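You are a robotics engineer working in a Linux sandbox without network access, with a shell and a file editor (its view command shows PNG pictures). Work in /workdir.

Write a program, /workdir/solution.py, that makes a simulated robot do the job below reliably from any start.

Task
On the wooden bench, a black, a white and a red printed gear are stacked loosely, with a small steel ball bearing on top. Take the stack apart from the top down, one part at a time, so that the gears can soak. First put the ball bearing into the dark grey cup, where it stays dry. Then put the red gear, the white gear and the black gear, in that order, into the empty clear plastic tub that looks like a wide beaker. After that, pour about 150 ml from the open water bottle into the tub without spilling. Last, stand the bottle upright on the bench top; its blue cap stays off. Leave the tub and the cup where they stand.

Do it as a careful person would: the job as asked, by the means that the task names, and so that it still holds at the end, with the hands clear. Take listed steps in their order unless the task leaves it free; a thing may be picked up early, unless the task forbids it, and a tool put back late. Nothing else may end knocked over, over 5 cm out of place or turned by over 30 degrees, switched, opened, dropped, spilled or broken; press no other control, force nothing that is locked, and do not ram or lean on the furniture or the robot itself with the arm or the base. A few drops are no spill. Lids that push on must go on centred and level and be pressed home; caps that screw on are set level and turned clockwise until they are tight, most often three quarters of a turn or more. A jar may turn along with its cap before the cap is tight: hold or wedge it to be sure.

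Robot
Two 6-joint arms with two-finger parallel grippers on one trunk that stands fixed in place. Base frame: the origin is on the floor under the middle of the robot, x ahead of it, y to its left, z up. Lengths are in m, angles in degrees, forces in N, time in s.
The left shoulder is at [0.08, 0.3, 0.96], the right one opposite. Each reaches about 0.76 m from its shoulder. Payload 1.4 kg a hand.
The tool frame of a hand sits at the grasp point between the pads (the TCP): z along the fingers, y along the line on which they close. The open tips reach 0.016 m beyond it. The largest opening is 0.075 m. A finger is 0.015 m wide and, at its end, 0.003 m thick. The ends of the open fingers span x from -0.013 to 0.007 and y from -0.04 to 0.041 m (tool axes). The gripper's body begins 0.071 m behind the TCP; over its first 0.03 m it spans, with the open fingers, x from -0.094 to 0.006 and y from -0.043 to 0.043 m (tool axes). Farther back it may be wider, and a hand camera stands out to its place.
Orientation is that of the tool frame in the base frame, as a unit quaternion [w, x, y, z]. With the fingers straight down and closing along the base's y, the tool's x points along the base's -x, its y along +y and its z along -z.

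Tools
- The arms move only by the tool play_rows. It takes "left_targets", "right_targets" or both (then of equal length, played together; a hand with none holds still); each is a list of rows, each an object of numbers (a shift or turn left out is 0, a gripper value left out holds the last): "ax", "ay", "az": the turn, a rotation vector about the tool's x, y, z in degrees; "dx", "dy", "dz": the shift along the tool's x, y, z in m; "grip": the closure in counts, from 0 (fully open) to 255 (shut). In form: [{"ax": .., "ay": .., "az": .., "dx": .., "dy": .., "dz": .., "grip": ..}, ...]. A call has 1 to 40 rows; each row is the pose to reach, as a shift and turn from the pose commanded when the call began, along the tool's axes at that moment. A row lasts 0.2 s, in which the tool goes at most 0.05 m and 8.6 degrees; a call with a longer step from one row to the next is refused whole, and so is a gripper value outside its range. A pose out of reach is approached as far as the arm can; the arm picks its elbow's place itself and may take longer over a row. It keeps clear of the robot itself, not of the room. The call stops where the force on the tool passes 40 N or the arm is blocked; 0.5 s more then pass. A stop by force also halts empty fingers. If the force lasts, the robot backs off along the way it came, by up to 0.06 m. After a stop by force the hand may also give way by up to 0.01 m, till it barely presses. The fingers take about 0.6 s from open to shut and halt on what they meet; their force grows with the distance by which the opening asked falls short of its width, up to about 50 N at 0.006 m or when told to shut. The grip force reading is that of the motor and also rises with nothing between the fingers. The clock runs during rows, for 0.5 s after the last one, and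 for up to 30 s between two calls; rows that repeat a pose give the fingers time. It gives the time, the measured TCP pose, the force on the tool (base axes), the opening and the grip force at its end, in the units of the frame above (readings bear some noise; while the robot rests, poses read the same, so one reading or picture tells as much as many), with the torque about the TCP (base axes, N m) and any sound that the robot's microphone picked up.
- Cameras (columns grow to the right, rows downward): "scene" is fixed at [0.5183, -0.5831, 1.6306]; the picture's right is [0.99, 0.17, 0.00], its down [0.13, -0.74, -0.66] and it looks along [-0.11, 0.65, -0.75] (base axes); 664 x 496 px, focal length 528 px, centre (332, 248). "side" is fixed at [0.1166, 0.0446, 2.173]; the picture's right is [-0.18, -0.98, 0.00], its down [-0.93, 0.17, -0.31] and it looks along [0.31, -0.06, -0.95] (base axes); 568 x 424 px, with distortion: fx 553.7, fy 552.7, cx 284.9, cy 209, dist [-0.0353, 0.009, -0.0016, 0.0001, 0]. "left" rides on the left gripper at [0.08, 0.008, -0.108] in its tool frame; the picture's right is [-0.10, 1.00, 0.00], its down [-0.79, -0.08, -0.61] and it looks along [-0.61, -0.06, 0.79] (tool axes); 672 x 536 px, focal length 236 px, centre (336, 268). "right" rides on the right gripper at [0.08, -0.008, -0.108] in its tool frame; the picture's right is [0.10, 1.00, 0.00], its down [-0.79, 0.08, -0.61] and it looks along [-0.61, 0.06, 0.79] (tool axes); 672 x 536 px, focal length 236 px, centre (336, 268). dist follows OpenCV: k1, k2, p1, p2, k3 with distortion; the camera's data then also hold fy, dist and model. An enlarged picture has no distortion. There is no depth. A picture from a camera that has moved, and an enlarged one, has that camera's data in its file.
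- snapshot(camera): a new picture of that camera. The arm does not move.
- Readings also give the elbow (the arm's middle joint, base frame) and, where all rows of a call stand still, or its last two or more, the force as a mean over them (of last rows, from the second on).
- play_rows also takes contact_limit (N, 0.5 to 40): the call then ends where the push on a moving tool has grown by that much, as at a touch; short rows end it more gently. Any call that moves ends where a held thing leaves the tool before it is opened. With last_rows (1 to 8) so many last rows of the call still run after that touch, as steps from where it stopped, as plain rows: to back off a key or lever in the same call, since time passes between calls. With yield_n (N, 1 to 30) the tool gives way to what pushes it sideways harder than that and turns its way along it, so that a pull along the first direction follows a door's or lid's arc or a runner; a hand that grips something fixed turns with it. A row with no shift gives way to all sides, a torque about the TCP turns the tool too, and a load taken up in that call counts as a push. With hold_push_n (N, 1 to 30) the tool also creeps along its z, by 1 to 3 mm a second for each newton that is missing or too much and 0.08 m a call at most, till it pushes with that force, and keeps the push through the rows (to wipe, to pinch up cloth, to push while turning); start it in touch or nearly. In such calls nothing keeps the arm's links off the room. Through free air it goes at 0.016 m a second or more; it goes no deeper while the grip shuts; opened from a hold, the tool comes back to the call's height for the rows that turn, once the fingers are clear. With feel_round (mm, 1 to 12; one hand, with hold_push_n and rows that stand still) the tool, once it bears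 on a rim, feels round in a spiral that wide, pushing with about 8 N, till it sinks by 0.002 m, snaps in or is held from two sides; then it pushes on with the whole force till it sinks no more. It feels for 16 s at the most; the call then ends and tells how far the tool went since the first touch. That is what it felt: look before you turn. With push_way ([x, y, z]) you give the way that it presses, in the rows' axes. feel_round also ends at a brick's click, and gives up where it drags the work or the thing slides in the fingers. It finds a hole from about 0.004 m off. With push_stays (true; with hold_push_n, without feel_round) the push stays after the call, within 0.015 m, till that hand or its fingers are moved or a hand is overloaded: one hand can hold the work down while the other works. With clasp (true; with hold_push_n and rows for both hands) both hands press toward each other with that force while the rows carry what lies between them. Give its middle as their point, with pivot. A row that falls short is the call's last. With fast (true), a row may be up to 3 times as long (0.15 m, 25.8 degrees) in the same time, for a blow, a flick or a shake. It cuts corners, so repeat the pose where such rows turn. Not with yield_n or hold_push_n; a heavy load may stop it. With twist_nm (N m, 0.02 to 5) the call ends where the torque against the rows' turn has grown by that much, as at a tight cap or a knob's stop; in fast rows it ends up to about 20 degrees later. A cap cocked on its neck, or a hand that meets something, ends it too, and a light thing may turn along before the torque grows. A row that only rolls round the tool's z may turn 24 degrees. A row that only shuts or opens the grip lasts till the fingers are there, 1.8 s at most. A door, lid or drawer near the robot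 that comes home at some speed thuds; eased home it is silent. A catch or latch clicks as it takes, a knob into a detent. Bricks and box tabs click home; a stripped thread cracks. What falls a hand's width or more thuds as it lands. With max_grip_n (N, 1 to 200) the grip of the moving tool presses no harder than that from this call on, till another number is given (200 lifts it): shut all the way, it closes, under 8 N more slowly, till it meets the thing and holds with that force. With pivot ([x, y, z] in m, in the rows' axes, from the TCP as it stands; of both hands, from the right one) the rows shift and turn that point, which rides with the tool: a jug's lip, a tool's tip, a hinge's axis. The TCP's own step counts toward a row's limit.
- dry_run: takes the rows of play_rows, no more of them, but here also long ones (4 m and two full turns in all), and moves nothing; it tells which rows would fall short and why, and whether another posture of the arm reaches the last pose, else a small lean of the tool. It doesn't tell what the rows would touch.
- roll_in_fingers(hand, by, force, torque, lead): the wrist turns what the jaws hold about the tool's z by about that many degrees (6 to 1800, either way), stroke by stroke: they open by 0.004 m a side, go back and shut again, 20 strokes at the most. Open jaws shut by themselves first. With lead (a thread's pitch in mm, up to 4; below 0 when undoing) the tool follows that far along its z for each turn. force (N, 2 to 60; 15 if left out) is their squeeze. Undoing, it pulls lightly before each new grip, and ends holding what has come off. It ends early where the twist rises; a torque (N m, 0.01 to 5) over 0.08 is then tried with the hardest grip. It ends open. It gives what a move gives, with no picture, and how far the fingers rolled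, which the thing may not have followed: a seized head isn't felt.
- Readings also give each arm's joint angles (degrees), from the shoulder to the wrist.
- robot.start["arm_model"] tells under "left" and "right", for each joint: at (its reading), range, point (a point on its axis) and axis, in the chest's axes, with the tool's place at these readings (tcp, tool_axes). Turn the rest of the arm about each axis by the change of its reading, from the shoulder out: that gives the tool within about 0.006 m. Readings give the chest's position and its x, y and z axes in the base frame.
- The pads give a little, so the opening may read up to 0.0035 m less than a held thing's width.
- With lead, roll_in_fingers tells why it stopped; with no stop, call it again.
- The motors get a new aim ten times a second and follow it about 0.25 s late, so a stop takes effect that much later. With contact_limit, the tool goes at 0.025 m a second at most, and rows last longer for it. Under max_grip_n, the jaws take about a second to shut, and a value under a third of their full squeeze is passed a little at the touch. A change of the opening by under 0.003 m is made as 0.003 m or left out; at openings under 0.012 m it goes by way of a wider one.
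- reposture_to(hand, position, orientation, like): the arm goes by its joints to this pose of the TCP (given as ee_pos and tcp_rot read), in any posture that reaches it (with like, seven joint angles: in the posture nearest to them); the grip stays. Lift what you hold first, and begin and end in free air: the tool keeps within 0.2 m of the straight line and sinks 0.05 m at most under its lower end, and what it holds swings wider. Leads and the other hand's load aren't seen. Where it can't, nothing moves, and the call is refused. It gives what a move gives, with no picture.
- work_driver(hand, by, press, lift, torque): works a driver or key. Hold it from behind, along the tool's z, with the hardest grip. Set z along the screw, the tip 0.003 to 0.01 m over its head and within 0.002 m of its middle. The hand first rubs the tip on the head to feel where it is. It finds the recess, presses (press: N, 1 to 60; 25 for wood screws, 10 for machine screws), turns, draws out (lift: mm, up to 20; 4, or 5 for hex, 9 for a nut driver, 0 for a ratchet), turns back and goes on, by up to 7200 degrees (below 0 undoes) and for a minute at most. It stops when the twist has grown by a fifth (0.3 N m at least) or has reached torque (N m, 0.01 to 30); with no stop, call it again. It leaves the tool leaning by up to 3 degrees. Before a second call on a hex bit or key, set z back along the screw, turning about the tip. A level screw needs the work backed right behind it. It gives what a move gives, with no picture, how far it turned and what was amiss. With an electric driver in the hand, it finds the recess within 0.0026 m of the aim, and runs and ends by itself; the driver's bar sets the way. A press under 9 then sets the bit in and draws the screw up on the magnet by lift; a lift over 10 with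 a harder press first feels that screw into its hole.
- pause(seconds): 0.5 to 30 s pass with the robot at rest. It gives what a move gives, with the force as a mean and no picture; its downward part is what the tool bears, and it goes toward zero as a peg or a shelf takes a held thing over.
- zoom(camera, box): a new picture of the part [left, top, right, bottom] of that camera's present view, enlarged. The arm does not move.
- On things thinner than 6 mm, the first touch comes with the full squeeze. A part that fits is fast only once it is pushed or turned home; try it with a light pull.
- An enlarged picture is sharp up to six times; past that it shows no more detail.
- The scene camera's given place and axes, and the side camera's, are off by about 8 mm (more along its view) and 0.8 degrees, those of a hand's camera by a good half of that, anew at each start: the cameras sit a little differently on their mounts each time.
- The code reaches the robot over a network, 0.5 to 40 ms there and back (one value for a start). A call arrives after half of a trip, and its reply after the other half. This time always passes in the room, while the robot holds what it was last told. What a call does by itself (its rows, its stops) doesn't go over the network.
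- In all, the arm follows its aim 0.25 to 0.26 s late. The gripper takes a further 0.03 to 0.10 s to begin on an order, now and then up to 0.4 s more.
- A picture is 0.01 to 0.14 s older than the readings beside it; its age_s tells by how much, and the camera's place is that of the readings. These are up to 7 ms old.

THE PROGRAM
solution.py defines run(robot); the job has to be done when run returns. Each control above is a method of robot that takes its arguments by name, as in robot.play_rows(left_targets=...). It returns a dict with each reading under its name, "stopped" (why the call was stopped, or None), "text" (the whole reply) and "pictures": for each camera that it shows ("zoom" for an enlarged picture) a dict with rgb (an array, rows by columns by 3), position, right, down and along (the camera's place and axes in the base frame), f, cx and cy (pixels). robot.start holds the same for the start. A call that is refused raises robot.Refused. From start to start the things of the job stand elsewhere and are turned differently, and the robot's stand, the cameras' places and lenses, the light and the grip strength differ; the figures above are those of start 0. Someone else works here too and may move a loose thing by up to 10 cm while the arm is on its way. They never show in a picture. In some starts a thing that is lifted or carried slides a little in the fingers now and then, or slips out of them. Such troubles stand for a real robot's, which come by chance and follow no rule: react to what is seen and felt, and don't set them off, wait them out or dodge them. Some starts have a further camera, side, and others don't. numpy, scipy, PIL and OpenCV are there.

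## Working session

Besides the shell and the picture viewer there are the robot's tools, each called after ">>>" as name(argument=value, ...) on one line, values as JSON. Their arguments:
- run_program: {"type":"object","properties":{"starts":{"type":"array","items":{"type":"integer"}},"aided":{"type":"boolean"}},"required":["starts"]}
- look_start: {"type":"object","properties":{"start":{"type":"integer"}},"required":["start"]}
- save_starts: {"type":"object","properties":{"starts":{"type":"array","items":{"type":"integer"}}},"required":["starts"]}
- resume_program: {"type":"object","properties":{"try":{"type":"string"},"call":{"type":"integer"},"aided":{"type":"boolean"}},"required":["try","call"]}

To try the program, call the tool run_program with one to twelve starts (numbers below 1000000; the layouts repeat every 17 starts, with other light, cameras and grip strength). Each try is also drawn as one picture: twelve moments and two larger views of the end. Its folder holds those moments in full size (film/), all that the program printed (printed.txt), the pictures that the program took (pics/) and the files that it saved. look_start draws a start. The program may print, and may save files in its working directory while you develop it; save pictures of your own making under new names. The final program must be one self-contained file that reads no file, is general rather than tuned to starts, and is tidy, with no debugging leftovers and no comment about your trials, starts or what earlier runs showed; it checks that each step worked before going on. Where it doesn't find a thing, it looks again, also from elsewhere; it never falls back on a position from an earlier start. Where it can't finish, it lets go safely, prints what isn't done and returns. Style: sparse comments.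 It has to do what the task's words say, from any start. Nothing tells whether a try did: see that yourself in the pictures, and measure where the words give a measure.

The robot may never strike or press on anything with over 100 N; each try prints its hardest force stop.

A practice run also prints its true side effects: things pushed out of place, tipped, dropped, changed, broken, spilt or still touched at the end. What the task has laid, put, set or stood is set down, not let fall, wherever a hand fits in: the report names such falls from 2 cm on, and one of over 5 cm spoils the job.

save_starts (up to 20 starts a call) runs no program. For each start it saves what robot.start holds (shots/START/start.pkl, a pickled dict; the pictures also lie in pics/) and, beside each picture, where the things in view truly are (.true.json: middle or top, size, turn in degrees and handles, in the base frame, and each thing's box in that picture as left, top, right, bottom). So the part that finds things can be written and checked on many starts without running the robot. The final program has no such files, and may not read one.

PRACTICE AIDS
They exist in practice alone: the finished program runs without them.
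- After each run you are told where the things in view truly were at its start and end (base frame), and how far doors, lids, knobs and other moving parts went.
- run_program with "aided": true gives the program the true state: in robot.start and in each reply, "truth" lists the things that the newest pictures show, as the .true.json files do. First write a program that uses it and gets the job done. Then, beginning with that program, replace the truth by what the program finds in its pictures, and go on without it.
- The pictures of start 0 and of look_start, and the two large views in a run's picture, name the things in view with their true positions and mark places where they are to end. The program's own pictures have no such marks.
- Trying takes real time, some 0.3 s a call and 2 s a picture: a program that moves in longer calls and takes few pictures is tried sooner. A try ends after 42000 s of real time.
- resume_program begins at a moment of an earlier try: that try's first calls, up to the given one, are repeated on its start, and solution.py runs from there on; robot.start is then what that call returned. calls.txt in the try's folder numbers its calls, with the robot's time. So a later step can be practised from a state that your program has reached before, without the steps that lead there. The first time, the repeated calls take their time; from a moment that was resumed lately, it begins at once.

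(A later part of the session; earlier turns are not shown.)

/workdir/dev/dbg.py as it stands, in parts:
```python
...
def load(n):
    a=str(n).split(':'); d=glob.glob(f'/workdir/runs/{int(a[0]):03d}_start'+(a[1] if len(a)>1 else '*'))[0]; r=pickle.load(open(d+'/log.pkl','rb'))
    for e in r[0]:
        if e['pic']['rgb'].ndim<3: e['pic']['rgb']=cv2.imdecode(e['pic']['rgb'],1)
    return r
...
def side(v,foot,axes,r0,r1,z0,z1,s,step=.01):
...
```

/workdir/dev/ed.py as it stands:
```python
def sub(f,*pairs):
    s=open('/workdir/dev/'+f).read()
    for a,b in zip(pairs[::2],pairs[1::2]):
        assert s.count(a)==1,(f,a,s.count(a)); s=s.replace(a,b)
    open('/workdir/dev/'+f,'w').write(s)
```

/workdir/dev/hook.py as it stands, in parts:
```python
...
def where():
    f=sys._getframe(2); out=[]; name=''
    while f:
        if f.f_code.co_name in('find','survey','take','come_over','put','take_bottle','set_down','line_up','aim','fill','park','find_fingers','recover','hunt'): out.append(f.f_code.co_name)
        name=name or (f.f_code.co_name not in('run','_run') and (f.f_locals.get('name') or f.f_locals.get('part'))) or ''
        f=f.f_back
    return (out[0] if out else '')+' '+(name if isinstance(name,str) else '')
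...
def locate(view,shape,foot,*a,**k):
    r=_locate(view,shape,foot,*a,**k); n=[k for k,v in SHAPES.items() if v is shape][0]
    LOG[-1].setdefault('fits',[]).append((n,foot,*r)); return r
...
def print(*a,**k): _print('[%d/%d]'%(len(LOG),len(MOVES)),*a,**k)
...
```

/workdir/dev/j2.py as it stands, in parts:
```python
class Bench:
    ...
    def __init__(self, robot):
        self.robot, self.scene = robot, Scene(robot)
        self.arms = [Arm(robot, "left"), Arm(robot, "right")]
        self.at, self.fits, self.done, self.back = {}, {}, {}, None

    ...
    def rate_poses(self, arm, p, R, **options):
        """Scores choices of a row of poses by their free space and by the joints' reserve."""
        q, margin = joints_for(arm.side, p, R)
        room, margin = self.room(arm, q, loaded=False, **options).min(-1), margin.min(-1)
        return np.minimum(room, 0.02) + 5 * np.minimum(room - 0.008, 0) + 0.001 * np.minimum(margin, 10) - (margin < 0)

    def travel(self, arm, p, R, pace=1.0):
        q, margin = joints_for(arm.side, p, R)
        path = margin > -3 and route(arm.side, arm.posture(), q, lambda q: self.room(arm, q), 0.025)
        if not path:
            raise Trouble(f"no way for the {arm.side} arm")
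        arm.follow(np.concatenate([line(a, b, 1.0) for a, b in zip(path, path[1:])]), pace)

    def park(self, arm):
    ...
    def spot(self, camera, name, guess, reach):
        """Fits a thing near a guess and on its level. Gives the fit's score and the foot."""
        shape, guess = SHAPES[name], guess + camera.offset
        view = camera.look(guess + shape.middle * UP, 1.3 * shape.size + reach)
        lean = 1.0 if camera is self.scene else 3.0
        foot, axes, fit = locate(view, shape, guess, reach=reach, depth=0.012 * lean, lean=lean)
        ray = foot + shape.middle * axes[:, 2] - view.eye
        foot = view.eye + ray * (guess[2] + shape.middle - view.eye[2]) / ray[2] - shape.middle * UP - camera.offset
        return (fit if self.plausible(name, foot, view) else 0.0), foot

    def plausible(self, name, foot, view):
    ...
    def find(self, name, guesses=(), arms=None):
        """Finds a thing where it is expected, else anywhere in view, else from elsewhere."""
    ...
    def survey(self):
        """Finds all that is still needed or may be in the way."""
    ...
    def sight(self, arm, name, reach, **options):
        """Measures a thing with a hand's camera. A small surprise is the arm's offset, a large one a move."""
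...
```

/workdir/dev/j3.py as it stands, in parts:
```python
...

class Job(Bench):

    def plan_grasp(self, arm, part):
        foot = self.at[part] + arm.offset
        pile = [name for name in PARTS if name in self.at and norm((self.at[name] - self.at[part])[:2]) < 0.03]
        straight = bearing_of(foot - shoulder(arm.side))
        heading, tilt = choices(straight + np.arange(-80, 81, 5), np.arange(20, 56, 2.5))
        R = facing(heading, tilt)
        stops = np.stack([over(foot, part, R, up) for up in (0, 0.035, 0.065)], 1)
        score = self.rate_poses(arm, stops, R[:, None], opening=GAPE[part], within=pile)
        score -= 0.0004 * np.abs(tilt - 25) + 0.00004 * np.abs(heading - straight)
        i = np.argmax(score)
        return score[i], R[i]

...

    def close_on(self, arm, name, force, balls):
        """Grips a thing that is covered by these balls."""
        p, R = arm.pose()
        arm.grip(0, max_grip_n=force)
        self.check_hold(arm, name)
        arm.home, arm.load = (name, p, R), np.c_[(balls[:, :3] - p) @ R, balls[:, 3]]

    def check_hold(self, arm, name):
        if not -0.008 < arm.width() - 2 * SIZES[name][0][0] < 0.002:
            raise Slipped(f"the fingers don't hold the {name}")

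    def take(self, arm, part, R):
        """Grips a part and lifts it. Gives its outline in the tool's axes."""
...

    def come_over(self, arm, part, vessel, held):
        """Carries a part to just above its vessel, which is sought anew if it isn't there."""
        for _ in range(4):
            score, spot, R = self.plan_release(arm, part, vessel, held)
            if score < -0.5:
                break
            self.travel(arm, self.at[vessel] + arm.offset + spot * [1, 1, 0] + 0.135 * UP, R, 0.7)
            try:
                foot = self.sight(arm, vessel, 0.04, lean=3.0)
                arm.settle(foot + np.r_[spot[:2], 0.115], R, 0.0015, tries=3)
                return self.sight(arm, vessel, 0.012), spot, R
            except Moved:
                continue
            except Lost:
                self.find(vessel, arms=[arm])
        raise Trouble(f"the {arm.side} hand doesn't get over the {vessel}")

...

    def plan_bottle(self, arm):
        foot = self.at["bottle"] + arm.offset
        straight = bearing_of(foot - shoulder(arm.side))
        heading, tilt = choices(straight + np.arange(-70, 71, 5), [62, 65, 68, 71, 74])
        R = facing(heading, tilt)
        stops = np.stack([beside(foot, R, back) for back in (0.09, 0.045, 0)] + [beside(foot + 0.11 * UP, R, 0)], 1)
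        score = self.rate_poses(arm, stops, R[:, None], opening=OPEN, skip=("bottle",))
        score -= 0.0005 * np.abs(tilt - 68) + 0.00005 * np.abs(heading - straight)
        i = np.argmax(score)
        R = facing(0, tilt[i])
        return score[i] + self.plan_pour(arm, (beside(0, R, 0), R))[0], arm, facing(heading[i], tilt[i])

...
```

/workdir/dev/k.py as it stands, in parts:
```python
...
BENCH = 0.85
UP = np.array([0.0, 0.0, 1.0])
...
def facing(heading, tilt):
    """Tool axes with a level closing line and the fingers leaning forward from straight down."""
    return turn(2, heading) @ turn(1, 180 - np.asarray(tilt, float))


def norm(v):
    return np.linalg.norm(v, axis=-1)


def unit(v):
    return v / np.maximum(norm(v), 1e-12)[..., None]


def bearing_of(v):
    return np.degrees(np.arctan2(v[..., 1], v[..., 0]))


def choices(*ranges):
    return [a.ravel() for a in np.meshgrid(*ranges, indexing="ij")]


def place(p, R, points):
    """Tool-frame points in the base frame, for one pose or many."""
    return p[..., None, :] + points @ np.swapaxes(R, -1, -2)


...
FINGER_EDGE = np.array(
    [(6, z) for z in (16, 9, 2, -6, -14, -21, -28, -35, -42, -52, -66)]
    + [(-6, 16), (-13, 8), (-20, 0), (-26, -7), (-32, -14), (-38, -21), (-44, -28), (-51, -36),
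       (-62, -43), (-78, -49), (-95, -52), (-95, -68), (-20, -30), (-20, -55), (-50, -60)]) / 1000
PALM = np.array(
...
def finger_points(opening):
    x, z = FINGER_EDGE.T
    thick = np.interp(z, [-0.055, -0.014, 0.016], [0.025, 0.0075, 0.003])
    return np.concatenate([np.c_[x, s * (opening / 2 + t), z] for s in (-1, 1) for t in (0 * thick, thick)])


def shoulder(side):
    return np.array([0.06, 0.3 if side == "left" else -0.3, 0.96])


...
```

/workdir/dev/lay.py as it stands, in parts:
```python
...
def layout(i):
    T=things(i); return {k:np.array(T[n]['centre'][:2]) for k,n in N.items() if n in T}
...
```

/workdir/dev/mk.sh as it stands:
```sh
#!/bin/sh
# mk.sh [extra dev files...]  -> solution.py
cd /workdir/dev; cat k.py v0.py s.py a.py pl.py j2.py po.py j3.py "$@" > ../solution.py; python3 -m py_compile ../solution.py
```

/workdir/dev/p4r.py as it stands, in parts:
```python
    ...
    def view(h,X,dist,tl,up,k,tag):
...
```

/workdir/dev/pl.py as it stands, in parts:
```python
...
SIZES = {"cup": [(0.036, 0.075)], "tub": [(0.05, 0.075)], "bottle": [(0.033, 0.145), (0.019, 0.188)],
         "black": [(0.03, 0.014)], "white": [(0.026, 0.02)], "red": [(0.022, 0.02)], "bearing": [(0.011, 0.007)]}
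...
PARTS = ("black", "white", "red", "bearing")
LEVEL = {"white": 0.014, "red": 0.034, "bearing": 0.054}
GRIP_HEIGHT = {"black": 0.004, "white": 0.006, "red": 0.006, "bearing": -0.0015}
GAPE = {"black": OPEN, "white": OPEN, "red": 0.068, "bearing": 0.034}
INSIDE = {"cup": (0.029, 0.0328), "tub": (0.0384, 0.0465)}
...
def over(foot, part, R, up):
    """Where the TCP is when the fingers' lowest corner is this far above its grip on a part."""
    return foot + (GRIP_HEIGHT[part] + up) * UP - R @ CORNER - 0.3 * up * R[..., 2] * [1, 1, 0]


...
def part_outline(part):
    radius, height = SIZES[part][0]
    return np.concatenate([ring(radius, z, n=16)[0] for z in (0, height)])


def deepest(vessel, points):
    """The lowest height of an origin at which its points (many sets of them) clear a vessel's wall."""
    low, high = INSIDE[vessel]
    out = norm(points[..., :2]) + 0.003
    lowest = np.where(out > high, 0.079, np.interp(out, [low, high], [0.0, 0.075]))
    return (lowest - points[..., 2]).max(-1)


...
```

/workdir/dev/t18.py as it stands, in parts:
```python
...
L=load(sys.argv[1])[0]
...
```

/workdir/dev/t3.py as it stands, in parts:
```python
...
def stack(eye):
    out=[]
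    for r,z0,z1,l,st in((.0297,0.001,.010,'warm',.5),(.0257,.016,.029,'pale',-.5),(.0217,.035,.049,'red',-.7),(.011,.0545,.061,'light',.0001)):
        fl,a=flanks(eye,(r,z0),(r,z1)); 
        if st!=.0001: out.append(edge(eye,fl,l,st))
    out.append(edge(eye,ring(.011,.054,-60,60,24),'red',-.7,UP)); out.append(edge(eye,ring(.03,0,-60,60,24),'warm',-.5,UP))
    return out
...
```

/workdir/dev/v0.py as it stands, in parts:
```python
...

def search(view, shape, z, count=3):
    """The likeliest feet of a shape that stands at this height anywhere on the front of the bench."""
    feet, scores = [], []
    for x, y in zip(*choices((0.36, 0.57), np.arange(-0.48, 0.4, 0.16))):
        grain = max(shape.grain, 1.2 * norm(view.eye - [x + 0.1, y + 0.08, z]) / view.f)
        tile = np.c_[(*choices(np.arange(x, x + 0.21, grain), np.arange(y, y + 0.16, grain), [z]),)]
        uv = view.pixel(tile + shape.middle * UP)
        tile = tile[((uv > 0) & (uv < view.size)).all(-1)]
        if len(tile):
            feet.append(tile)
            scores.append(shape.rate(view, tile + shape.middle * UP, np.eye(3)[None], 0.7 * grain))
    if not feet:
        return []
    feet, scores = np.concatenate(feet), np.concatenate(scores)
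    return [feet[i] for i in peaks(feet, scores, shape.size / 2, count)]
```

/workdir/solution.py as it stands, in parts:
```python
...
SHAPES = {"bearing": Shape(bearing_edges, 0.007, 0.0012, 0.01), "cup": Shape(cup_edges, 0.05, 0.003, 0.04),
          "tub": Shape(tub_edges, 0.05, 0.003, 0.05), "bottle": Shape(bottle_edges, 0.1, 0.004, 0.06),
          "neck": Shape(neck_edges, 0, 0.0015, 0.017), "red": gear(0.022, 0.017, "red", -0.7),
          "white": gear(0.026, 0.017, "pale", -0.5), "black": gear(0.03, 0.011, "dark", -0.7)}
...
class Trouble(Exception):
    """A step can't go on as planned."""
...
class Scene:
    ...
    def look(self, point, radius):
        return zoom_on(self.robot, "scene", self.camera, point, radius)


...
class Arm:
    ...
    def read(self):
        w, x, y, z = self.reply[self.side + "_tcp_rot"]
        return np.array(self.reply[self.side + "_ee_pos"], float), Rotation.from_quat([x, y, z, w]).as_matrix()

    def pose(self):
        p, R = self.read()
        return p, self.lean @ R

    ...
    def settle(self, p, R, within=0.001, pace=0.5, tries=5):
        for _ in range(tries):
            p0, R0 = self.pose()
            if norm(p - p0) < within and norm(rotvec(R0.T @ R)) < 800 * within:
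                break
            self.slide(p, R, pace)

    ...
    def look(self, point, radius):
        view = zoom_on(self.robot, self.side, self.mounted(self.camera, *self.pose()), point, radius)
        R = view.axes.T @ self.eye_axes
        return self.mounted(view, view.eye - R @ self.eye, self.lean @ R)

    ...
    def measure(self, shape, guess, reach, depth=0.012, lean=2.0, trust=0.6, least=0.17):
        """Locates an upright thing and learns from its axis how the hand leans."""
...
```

View /workdir/dev/a.png

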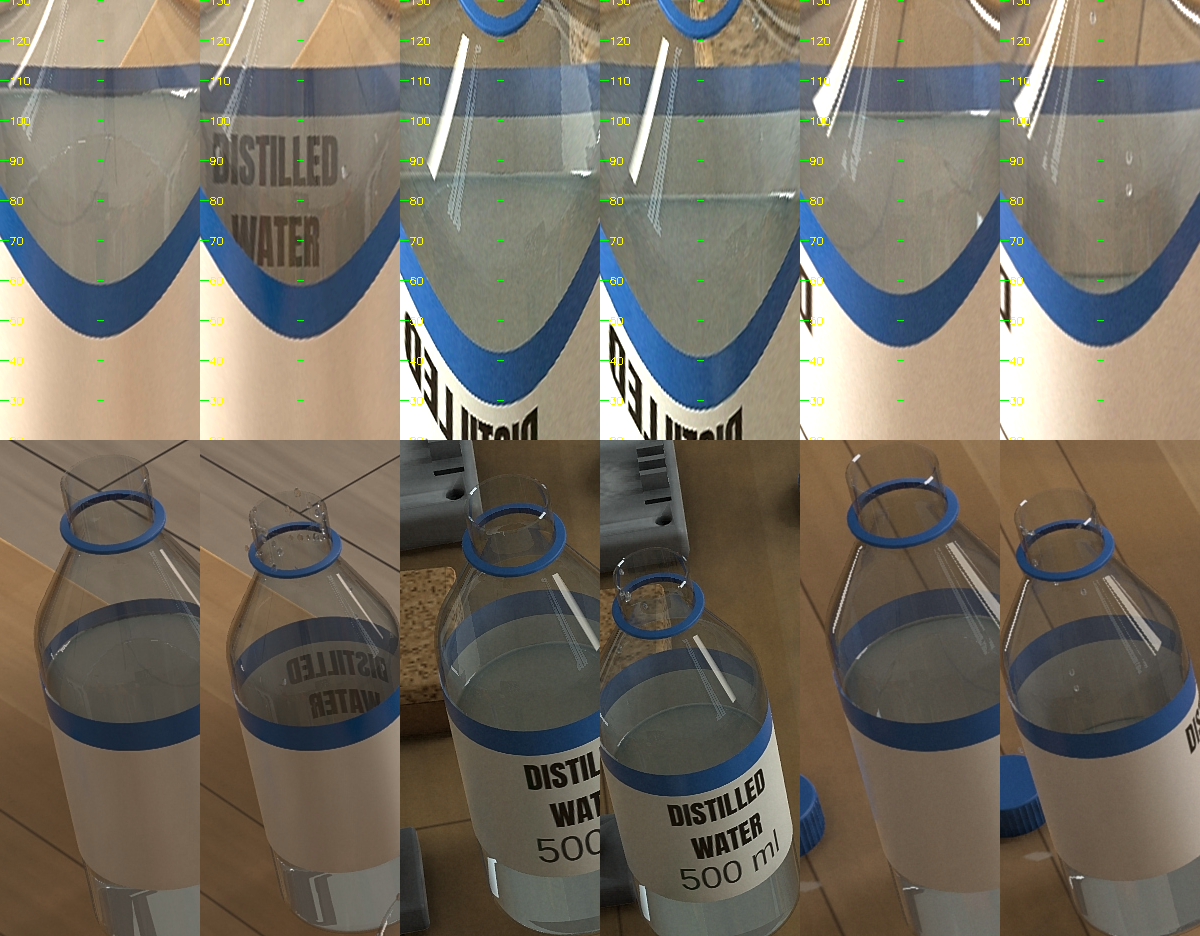

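```bash
cd /workdir/dev
cp j3.py j3_old.py; python - <<'E'
from ed import sub
s=open('j3.py').read()
a=s.index('    def plan_grasp'); b=s.index('    def close_on')
new='''    def rate_releases(self, arm, part, vessel, R, held):
        """Scores tool axes for letting go of a held outline, over what lies in the vessel and as low as the fingers fit.

        Also gives the TCP's places from the vessel's foot.
        """
        radius, foot = SIZES[part][0][0], self.at[vessel] + arm.offset
        rest = 0.004 + sum(SIZES[name][0][1] for name, into in self.done.items() if into == vessel)
        ahead = np.interp(norm(R[:, :2, 2]), [0.34, 0.5, 0.77], [0.0, 0.006, 0.011])[:, None] * unit(R[..., 2] * [1, 1, 0])
        middle = self.pile.get(vessel, ahead)
        middle = unit(middle) * np.minimum(norm(middle), np.interp(rest, [0.003, 0.075], INSIDE[vessel]) - radius - 0.004)[..., None]
        outline = held @ np.swapaxes(R, 1, 2)
        spots = (middle - outline.mean(1)) * [1, 1, 0]
        z = np.maximum(deepest(vessel, place(spots, R, finger_points(2 * radius + 0.005))), deepest(vessel, place(spots, R, held)))
        fall = np.maximum(z + outline[..., 2].min(-1) - rest, 0)
        spots[:, 2] = rest + fall - outline[..., 2].min(-1)
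        stops = np.stack([foot + spots, foot + spots * [1, 1, 0] + 0.135 * UP], 1)
        score = self.rate_poses(arm, stops, R[:, None], opening=2 * radius + 0.005, within=(vessel,), skip=(part,))
        slant = np.degrees(np.arccos(np.clip(unit(outline[:, 16] - outline[:, 0]) @ UP, -1, 1)))
        return score - fall - 5 * np.maximum(fall - 0.04, 0) - SLANT_COST[vessel] * slant, spots

    def plan_release(self, arm, part, vessel, held):
        R = facing(bearing_of(self.at[vessel] - shoulder(arm.side)) + ASIDE, TILT)
        score, spots = self.rate_releases(arm, part, vessel, R, held)
        i = np.argmax(score - 0.00004 * np.abs(ASIDE))
        if score[i] < -0.5:
            raise Trouble(f"the {arm.side} hand doesn't reach the {vessel}")
        return spots[i], R[i]

    def plan_grasp(self, arm, part, vessel):
        """The tool axes for a grasp after which the part can be laid flat into the vessel."""
        R = facing(bearing_of(self.at[vessel] - shoulder(arm.side)) + ASIDE, TILT)
        flat = (part_outline(part) - over(np.zeros(3), part, R, 0)[:, None]) @ R
        later = (self.rate_releases(arm, part, vessel, R, flat)[0] - SLANT_COST[vessel] * np.abs(TILT - TILT[:, None])).max(1)
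        foot = self.at[part] + arm.offset
        pile = [name for name in PARTS if name in self.at and norm((self.at[name] - self.at[part])[:2]) < 0.03]
        R = facing(bearing_of(foot - shoulder(arm.side)) + ASIDE, TILT)
        stops = np.stack([over(foot, part, R, up) for up in (0, 0.035, 0.065)], 1)
        score = later + self.rate_poses(arm, stops, R[:, None], opening=GAPE[part], within=pile)
        i = np.argmax(score - 0.0002 * np.abs(TILT - 25) - 0.00004 * np.abs(ASIDE))
        return score[i], arm, R[i]

'''
s=s[:a]+new+s[b:]
a=s.index('    def come_over'); b=s.index('    def plan_bottle')
new='''    def see_held(self, arm, part, held):
        """The held part's outline as the hand's camera sees it now."""
        p, R = arm.pose()
        outline = place(p, R, held)
        foot, axes = outline[:16].mean(0), unit(outline[[0, 4, 16]] - [outline[8], outline[12], outline[0]]).T
        found, axes, fit = locate(arm.look(outline.mean(0), 0.045), SHAPES[part], foot, axes, reach=0.006, depth=0.002, lean=1.5)
        return (place(found, axes, part_outline(part)) - p) @ R if fit > 0.3 else held

    def see_pile(self, arm, vessel, foot):
        """Finds where the topmost part lies in a vessel, and tells how far that is from where it was thought to lie."""
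        inside = [name for name in PARTS if self.done.get(name) == vessel]
        if not inside:
            return 0.0
        guess = foot + (0.004 + sum(SIZES[name][0][1] for name in inside[1:])) * UP
        fit, found = on_level(arm.look(guess + 0.01 * UP, 0.055), SHAPES[inside[0]], guess, 0.018, 0.004, 2.0)
        before = self.pile[vessel]
        if fit > 0.22:
            self.pile[vessel] = (found - foot) * [1, 1, 0]
        return norm(self.pile[vessel] - before)

    def come_over(self, arm, part, vessel, held):
        """Carries a part to just above its vessel, which is sought anew if it isn't there."""
        for _ in range(5):
            spot, R = self.plan_release(arm, part, vessel, held)
            self.travel(arm, self.at[vessel] + arm.offset + spot * [1, 1, 0] + 0.135 * UP, R, 0.7)
            try:
                foot = self.sight(arm, vessel, 0.04, lean=3.0)
                arm.settle(foot + np.r_[spot[:2], 0.115], R, 0.0015, tries=3)
                foot = self.sight(arm, vessel, 0.012)
                if self.see_pile(arm, vessel, foot) < 0.006:
                    return foot, spot, R
            except Moved:
                continue
            except Lost:
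                self.find(vessel, arms=[arm])
        raise Trouble(f"the {arm.side} hand doesn't get over the {vessel}")

    def put(self, arm, part, vessel, held):
        foot, spot, R = self.come_over(arm, part, vessel, held)
        arm.settle(foot + np.r_[spot[:2], 0.095], R, 0.0015, tries=3)
        closer = arm.measure(SHAPES[vessel], foot, 0.005, depth=0.004, trust=0, least=0.25)
        foot = foot if closer is None else closer
        self.see_pile(arm, vessel, foot)
        held = self.see_held(arm, part, held)
        spot = self.rate_releases(arm, part, vessel, R[None], held)[1][0]
        arm.way_out = 2 * SIZES[part][0][0] + 0.005, foot + np.r_[spot[:2], 0.135]
        arm.settle(foot + np.r_[spot[:2], spot[2] + 0.012], R, 0.0015, tries=1)
        arm.settle(foot + spot, R, 0.001, 0.3, tries=4)
        self.check_hold(arm, part)
        self.done[part], self.pile[vessel] = vessel, place(spot, R, held).mean(0) * [1, 1, 0]

    def move_part(self, part, vessel):
        self.survey()
        score, arm, R = max((self.plan_grasp(arm, part, vessel) for arm in self.arms), key=lambda plan: plan[0])
        if score < -0.5:
            raise Trouble(f"no arm can take the {part} to the {vessel}")
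        held = self.take(arm, part, R)
        home = self.at.pop(part)
        try:
            self.put(arm, part, vessel, held)
        except Trouble:
            self.at[part] = home
            raise
        arm.home, arm.load = None, arm.load[:0]
        self.park(arm)

'''
s=s[:a]+new+s[b:]
s=s.replace("class Job(Bench):\n","ASIDE, TILT = choices(np.arange(-80, 81, 5), np.arange(20, 56, 2.5))\nSLANT_COST = {\"cup\": 0.0003, \"tub\": 0.003}\n\n\nclass Job(Bench):\n")
open('j3.py','w').write(s)
sub('j2.py','self.at, self.fits, self.done, self.back = {}, {}, {}, None','self.at, self.fits, self.done, self.pile, self.back = {}, {}, {}, {}, None',
'''        foot, axes, fit = locate(view, shape, guess, reach=reach, depth=0.012 * lean, lean=lean)
        ray = foot + shape.middle * axes[:, 2] - view.eye
        foot = view.eye + ray * (guess[2] + shape.middle - view.eye[2]) / ray[2] - shape.middle * UP - camera.offset
        return (fit if self.plausible(name, foot, view) else 0.0), foot
''','''        fit, foot = on_level(view, shape, guess, reach, 0.012 * lean, lean)
        return (fit if self.plausible(name, foot - camera.offset, view) else 0.0), foot - camera.offset
''')
sub('v0.py','''


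def search(''','''

def on_level(view, shape, guess, reach, depth, lean):
    """Fits a shape that stands as high as the guess. Gives the fit's score and the foot."""
    foot, axes, fit = locate(view, shape, guess, reach=reach, depth=depth, lean=lean)
    ray = foot + shape.middle * axes[:, 2] - view.eye
    return fit, view.eye + ray * (guess[2] + shape.middle - view.eye[2]) / ray[2] - shape.middle * UP


def search(''')
sub('k.py','''    [(6, z) for z in (16, 9, 2, -6, -14, -21, -28, -35, -42, -52, -66)]
    + [(-6, 16), (-13, 8), (-20, 0), (-26, -7), (-32, -14), (-38, -21), (-44, -28), (-51, -36),
       (-62, -43), (-78, -49), (-95, -52), (-95, -68), (-20, -30), (-20, -55), (-50, -60)]) / 1000''',
'''    [(6, z) for z in (16, 8, 0, *range(-6, -40, -3), -45, -55, -66)] + list(np.linspace((-6, 16), (-51, -36), 18))
    + [(-62, -43), (-78, -49), (-95, -52), (-95, -68), (-20, -30), (-20, -55), (-50, -60)]) / 1000''')
sub('pl.py','"white": 0.006, "red": 0.006','"white": 0.007, "red": 0.007')
sub('hook.py',"'recover','hunt')","'recover','hunt','see_pile','see_held')")
E
./mk.sh hook.py; cat t5.py
cat > t22.py <<'E'
exec(open('/workdir/solution.py').read().split('# ---- dev hook')[0])
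import pickle,time
from lay import layout
np.set_printoptions(precision=0,suppress=True,linewidth=200)
class Rb: pass
for i in range(17):
    rb=Rb(); rb.start=pickle.load(open(f'/workdir/shots/{i}/start.pkl','rb')); J=Job(rb); L=layout(i)
    for a in J.arms:
        s=1 if a.side=='left' else -1; a.read=(lambda s=s:(np.array([.28,.4*s,1.]),facing(10*s,20)))
    for n in('cup','tub','bottle'): J.at[n]=np.r_[L[n],BENCH]
    for n in PARTS: J.at[n]=np.r_[L['stack'],BENCH+LEVEL.get(n,0)]
    J.back=L['stack'][0]+.13; out=[]; t0=time.process_time()
    for part in PARTS[::-1]:
        v='cup' if part=='bearing' else 'tub'
        sc,arm,R=max((J.plan_grasp(a,part,v) for a in J.arms),key=lambda p:p[0])
        held=(part_outline(part)-over(np.zeros(3),part,R,0))@R; J.at.pop(part)
        spot,R2=J.plan_release(arm,part,v,held); o=place(spot,R2,held)
        rest=.004+sum(SIZES[n][0][1] for n,k in J.done.items() if k==v)
        J.done[part]=v; J.pile[v]=o.mean(0)*[1,1,0]
        tl=lambda R:np.degrees(np.arccos(-R[2,2]))
        out.append('%s %s t%.0f>%.0f h%.0f f%.0f c%s'%(part[:2],arm.side[0],tl(R),tl(R2),bearing_of(R2[:,2]),(o[:,2].min()-rest)*1000,J.pile[v][:2]*1000))
    print(i,' | '.join(out),'%.1fs'%(time.process_time()-t0))
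E
python t22.py
```

```text
import sys
exec(open('/workdir/solution.py').read().split('# ---- dev hook')[0]); exec(open('/workdir/dev/dbg.py').read())
import lay
np.set_printoptions(precision=3,suppress=True,linewidth=200)
class Rb: pass
def ht(R): return '%4.0f/%2.0f'%(bearing_of(R[:,2]),np.degrees(np.arccos(-R[2,2])))
def setpose(a,p,R): a.read=lambda:(p,R)
for i in range(17):
    r=Rb(); r.start=pickle.load(open(f'/workdir/shots/{i}/start.pkl','rb')); J=Job(r); L=lay.layout(i)
    J.at={k:np.r_[v,BENCH] for k,v in L.items() if k in('cup','tub','bottle')}; J.back=L['stack'][0]+.13
    for a in J.arms:
        sg=1 if a.side=='left' else -1; setpose(a,np.array([0.28, 0.4 * sg, 1.0]), facing(10 * sg, 20))
    t0=time.time(); sc,a,R=max(map(J.plan_bottle,J.arms),key=lambda p:p[0]); foot=J.at['bottle']; p=beside(foot,R,0)
    q=joints_for(a.side,beside(foot,R,.09)+.02*UP,R)[0]; path=route(a.side,a.posture(),q,lambda q:J.room(a,q),.025)
    out='%s %s sc%3.0f path%d cap %3.0f'%(a.side[0],ht(R),sc*1000,len(path or []),1000*gap_to_posts(*arm_balls(a.side,joints_for(a.side,np.array([p,beside(foot,R,.09)]),R)[0]),[(*L.get('cap',(0,0)),.018,BENCH+.016)]).min())
    ax=turn(2,-bearing_of(R[:,2])); hold=ax@(p-foot),ax@R; b=BOTTLE_BALLS+np.r_[foot,0]; a.load=np.c_[(b[:,:3]-p)@R,b[:,3]]; a.width=lambda:.061; del J.at['bottle']
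    _,way,spin=J.plan_pour(a,hold); ps,Rs=pour_path(J.at['tub'],way,spin,hold,np.arange(0,101,10)); out+=" lip %s"%((place(ps,Rs,((1.1*NECK-hold[0])@hold[1])[None])[[8,9,10],0,2]-BENCH-.0135)*1000).round(); q,m=joints_for(a.side,ps,Rs)
    out+=' | way %4d spin %4d margin %2.0f room %3.0f hand %3.0f fing %3.0f'%(way,spin,m.min(),1000*J.room(a,q,skip=('tub',)).min(),1000*gap_to_posts(*arm_balls(a.side,q),J.posts(a)).min(),1000*gap_to_posts(place(ps,Rs,finger_points(.064)),0,J.posts(a)).min())
    setpose(a,ps[0],Rs[0]); balls,radii=a.balls(joints_for(a.side,*pour_path(J.at['tub'],way,spin,hold,[0,30,60,90]))[0]); w=J.other(a)
    def tr(arm,p,R,pace=1):
        global out
        q,m=joints_for(arm.side,p,R); path=route(arm.side,arm.posture(),q,lambda q:J.room(arm,q),.025)
        e=p+R@arm.eye-J.at['tub']-.04*UP; out+=' d%3.0f el%2.0f'%(1000*norm(e),np.degrees(np.arcsin(unit(e)[2]))); out+=' | watch %s m%3.0f room %3.0f arm %3.0f path%d'%(ht(R),m,1000*J.room(arm,q),1000*gap_to_balls(*arm_balls(arm.side,q),balls.reshape(-1,3),np.tile(radii,4)),len(path or []))
    J.travel=tr; J.watch(w,J.at['tub']+.04*UP,42,way+180,(balls.reshape(-1,3),np.tile(radii,4)))
    print('%2d'%i,out,'%.1fs'%(time.time()-t0))
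0 be l t38>25 h-20 f35 c[ 3. -1.] | re r t30>30 h8 f26 c[6. 1.] | wh r t28>28 h8 f10 c[6. 1.] | bl r t32>32 h8 f0 c[6. 1.] 1.0s
1 be l t28>28 h-14 f39 c[ 4. -1.] | re l t28>28 h-42 f25 c[ 3. -3.] | wh l t28>28 h-42 f10 c[ 3. -3.] | bl l t28>28 h-42 f2 c[ 3. -3.] 0.9s
2 be l t32>30 h-9 f39 c[ 6. -1.] | re r t35>35 h12 f28 c[7. 2.] | wh r t32>32 h7 f12 c[7. 2.] | bl r t32>32 h12 f1 c[7. 2.] 0.9s
3 be l t32>32 h-14 f40 c[ 6. -2.] | re l t30>30 h-39 f26 c[ 5. -4.] | wh l t30>30 h-39 f11 c[ 5. -4.] | bl l t32>32 h-39 f0 c[ 5. -4.] 0.9s
4 be l t40>25 h-14 f35 c[ 3. -1.] | re r t43>43 h21 f34 c[9. 3.] | wh r t48>48 h21 f21 c[9. 3.] | bl r t45>45 h21 f7 c[8. 3.] 1.0s
5 be l t30>30 h-30 f39 c[ 5. -3.] | re r t23>23 h22 f23 c[1. 1.] | wh r t25>25 h22 f9 c[1. 1.] | bl r t30>30 h22 f2 c[1. 1.] 1.0s
6 be l t28>28 h-4 f39 c[ 5. -0.] | re r t40>40 h27 f33 c[8. 4.] | wh r t38>38 h27 f14 c[8. 4.] | bl r t43>43 h27 f6 c[8. 4.] 0.9s
7 be l t28>28 h-16 f39 c[ 4. -1.] | re r t40>40 h17 f33 c[8. 2.] | wh r t38>38 h17 f14 c[8. 2.] | bl r t38>38 h17 f2 c[8. 2.] 0.9s
8 be l t38>38 h-20 f45 c[ 8. -3.] | re r t30>30 h16 f26 c[6. 2.] | wh r t28>28 h16 f10 c[6. 2.] | bl r t32>32 h16 f0 c[6. 2.] 0.9s
9 be l t28>28 h-11 f39 c[ 4. -1.] | re r t28>28 h23 f25 c[4. 2.] | wh r t28>28 h23 f10 c[4. 2.] | bl r t28>28 h23 f2 c[4. 2.] 0.9s
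10 be l t32>30 h-7 f39 c[ 6. -1.] | re r t35>35 h22 f28 c[7. 3.] | wh r t35>35 h22 f13 c[7. 3.] | bl r t35>35 h22 f1 c[7. 3.] 0.9s
11 be l t28>28 h-22 f39 c[ 4. -2.] | re r t28>28 h13 f25 c[4. 1.] | wh r t25>25 h13 f9 c[4. 1.] | bl r t28>28 h13 f2 c[4. 1.] 0.9s
12 be l t38>25 h-17 f35 c[ 3. -1.] | re l t43>43 h-41 f34 c[ 7. -6.] | wh l t43>43 h-41 f19 c[ 7. -6.] | bl l t43>43 h-41 f6 c[ 7. -6.] 1.0s
13 be l t43>43 h-16 f47 c[ 9. -2.] | re l t43>43 h-42 f34 c[ 7. -6.] | wh l t43>43 h-42 f19 c[ 7. -6.] | bl l t43>43 h-42 f6 c[ 7. -6.] 1.0s
14 be l t40>25 h-19 f35 c[ 3. -1.] | re r t45>45 h20 f35 c[9. 3.] | wh r t45>45 h20 f20 c[9. 3.] | bl r t45>45 h20 f7 c[8. 3.] 1.0s
15 be l t32>32 h-17 f40 c[ 6. -2.] | re r t35>35 h13 f28 c[7. 2.] | wh r t32>32 h13 f12 c[7. 2.] | bl r t32>32 h13 f1 c[7. 2.] 1.0s
16 be l t43>32 h-21 f38 c[ 6. -2.] | re r t43>43 h19 f34 c[9. 3.] | wh r t43>43 h19 f19 c[9. 3.] | bl r t45>45 h19 f7 c[9. 3.] 1.0s
```

```bash
cd /workdir/dev; cat > t20.py <<'E'
exec(open('/workdir/solution.py').read().split('# ---- dev hook')[0])
np.set_printoptions(precision=0,suppress=True,linewidth=200)
for part,rest,v in(('bearing',.004,'cup'),('red',.004,'tub'),('white',.024,'tub'),('black',.044,'tub')):
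    print(part,'cols ahead -4..18 step 2')
    for t in(20,25,30,35,40,45,50):
        R=facing(0,t); p=over(np.zeros(3),part,R,0)
        pts=np.r_[place(p,R,finger_points(2*SIZES[part][0][0]+.005))]
        print(t,np.array([deepest(v,pts+[a,0,0])-rest for a in np.arange(-4,19,2)/1000])*1000)
E
python t20.py
```

```text
bearing cols ahead -4..18 step 2
20 [39. 38. 42. 46. 50. 53. 57. 61. 69. 72. 72. 72.]
25 [43. 40. 40. 38. 44. 48. 52. 60. 64. 71. 71. 71.]
30 [47. 44. 44. 42. 42. 39. 47. 51. 59. 67. 70. 70.]
35 [51. 49. 49. 46. 44. 44. 41. 41. 49. 62. 70. 70.]
40 [55. 53. 50. 50. 48. 48. 46. 44. 44. 49. 69. 69.]
45 [57. 57. 55. 52. 52. 50. 50. 48. 48. 46. 59. 68.]
50 [60. 59. 59. 57. 55. 55. 53. 53. 51. 51. 49. 67.]
red cols ahead -4..18 step 2
20 [25. 22. 19. 22. 26. 30. 34. 37. 41. 45. 49. 53.]
25 [29. 26. 24. 24. 21. 21. 24. 28. 32. 40. 43. 47.]
30 [31. 31. 28. 28. 26. 26. 23. 23. 23. 30. 34. 42.]
35 [35. 35. 33. 33. 30. 30. 28. 28. 25. 25. 25. 29.]
40 [40. 37. 37. 35. 35. 33. 33. 30. 30. 30. 28. 28.]
45 [44. 42. 42. 40. 40. 38. 38. 35. 35. 33. 33. 31.]
50 [46. 46. 44. 44. 42. 42. 40. 40. 38. 38. 37. 37.]
white cols ahead -4..18 step 2
20 [10.  8.  8. 10. 14. 17. 21. 25. 29. 33. 36. 40.]
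25 [14. 12. 12.  9.  9. 12. 16. 20. 23. 27. 35. 39.]
30 [16. 16. 13. 13. 11. 11. 11. 10. 18. 22. 30. 34.]
35 [20. 18. 18. 15. 15. 15. 13. 13. 10. 13. 21. 29.]
40 [24. 22. 22. 20. 20. 17. 17. 15. 15. 15. 13. 20.]
45 [26. 26. 24. 24. 22. 22. 20. 20. 18. 18. 18. 15.]
50 [30. 28. 26. 26. 26. 24. 24. 22. 22. 22. 20. 20.]
black cols ahead -4..18 step 2
20 [-1. -1.  0.  4.  8. 12. 16. 19. 23. 27. 27. 27.]
25 [ 3.  0.  0.  0.  3.  6. 10. 14. 18. 22. 26. 26.]
30 [ 7.  4.  2.  2.  2.  1.  5.  9. 17. 21. 25. 25.]
35 [ 8.  8.  6.  3.  3.  3.  1.  4.  8. 16. 24. 24.]
40 [12. 10. 10.  7.  5.  5.  5.  3.  3. 11. 23. 23.]
45 [13. 13. 11. 11.  9.  7.  7.  7.  5.  5. 15. 23.]
50 [17. 15. 15. 13. 11. 11.  9.  9.  9.  7. 10. 22.]
```

```bash
cd /workdir/dev; python - <<'E'
from ed import sub
sub('j3.py','np.interp(norm(R[:, :2, 2]), [0.34, 0.5, 0.77], [0.0, 0.006, 0.011])[:, None]','np.interp(norm(R[:, :2, 2]), [0.34, 0.5, 0.64, 0.77], AHEAD[vessel])[:, None]',
'SLANT_COST = {','AHEAD = {"cup": (-0.001, 0.006, 0.011, 0.014), "tub": (0.0, 0.007, 0.011, 0.012)}\nSLANT_COST = {','"cup": 0.0003, "tub"','"cup": 0.0002, "tub"')
sub('pl.py','norm(points[..., :2]) + 0.003','norm(points[..., :2]) + 0.0025')
E
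./mk.sh nopour.py hook.py; cat nopour.py; python t22.py | cut -c1-130 | awk 'NR%3==2'; free -m
```

```text
def fill(self): self.look()
Pour.fill=fill
1 be l t28>23 h-14 f36 c[ 1. -0.] | re l t28>28 h-42 f22 c[ 4. -4.] | wh l t28>28 h-42 f10 c[ 4. -4.] | bl l t28>28 h-42 f0 c[ 4. 
4 be l t40>25 h-14 f35 c[ 3. -1.] | re r t43>43 h21 f32 c[10.  4.] | wh r t48>48 h21 f21 c[10.  4.] | bl r t45>45 h21 f7 c[8. 3.] 
7 be l t28>23 h-16 f36 c[ 1. -0.] | re r t40>40 h17 f30 c[11.  3.] | wh r t40>40 h17 f15 c[10.  3.] | bl r t38>38 h17 f2 c[9. 3.] 
10 be l t32>23 h-7 f35 c[ 1. -0.] | re r t35>35 h22 f28 c[8. 3.] | wh r t35>35 h22 f13 c[8. 3.] | bl r t35>35 h22 f1 c[8. 3.] 0.9s
13 be l t40>43 h-16 f44 c[11. -3.] | re l t43>43 h-42 f32 c[ 8. -7.] | wh l t43>43 h-42 f16 c[ 8. -7.] | bl l t43>43 h-42 f4 c[ 7.
16 be l t43>35 h-21 f40 c[ 8. -3.] | re r t43>43 h19 f32 c[11.  4.] | wh r t43>43 h19 f16 c[10.  3.] | bl r t45>45 h19 f7 c[9. 3.]
               total        used        free      shared  buff/cache   available
Mem:            3984         381        3392          13         428        3602
Swap:              0           0           0
```

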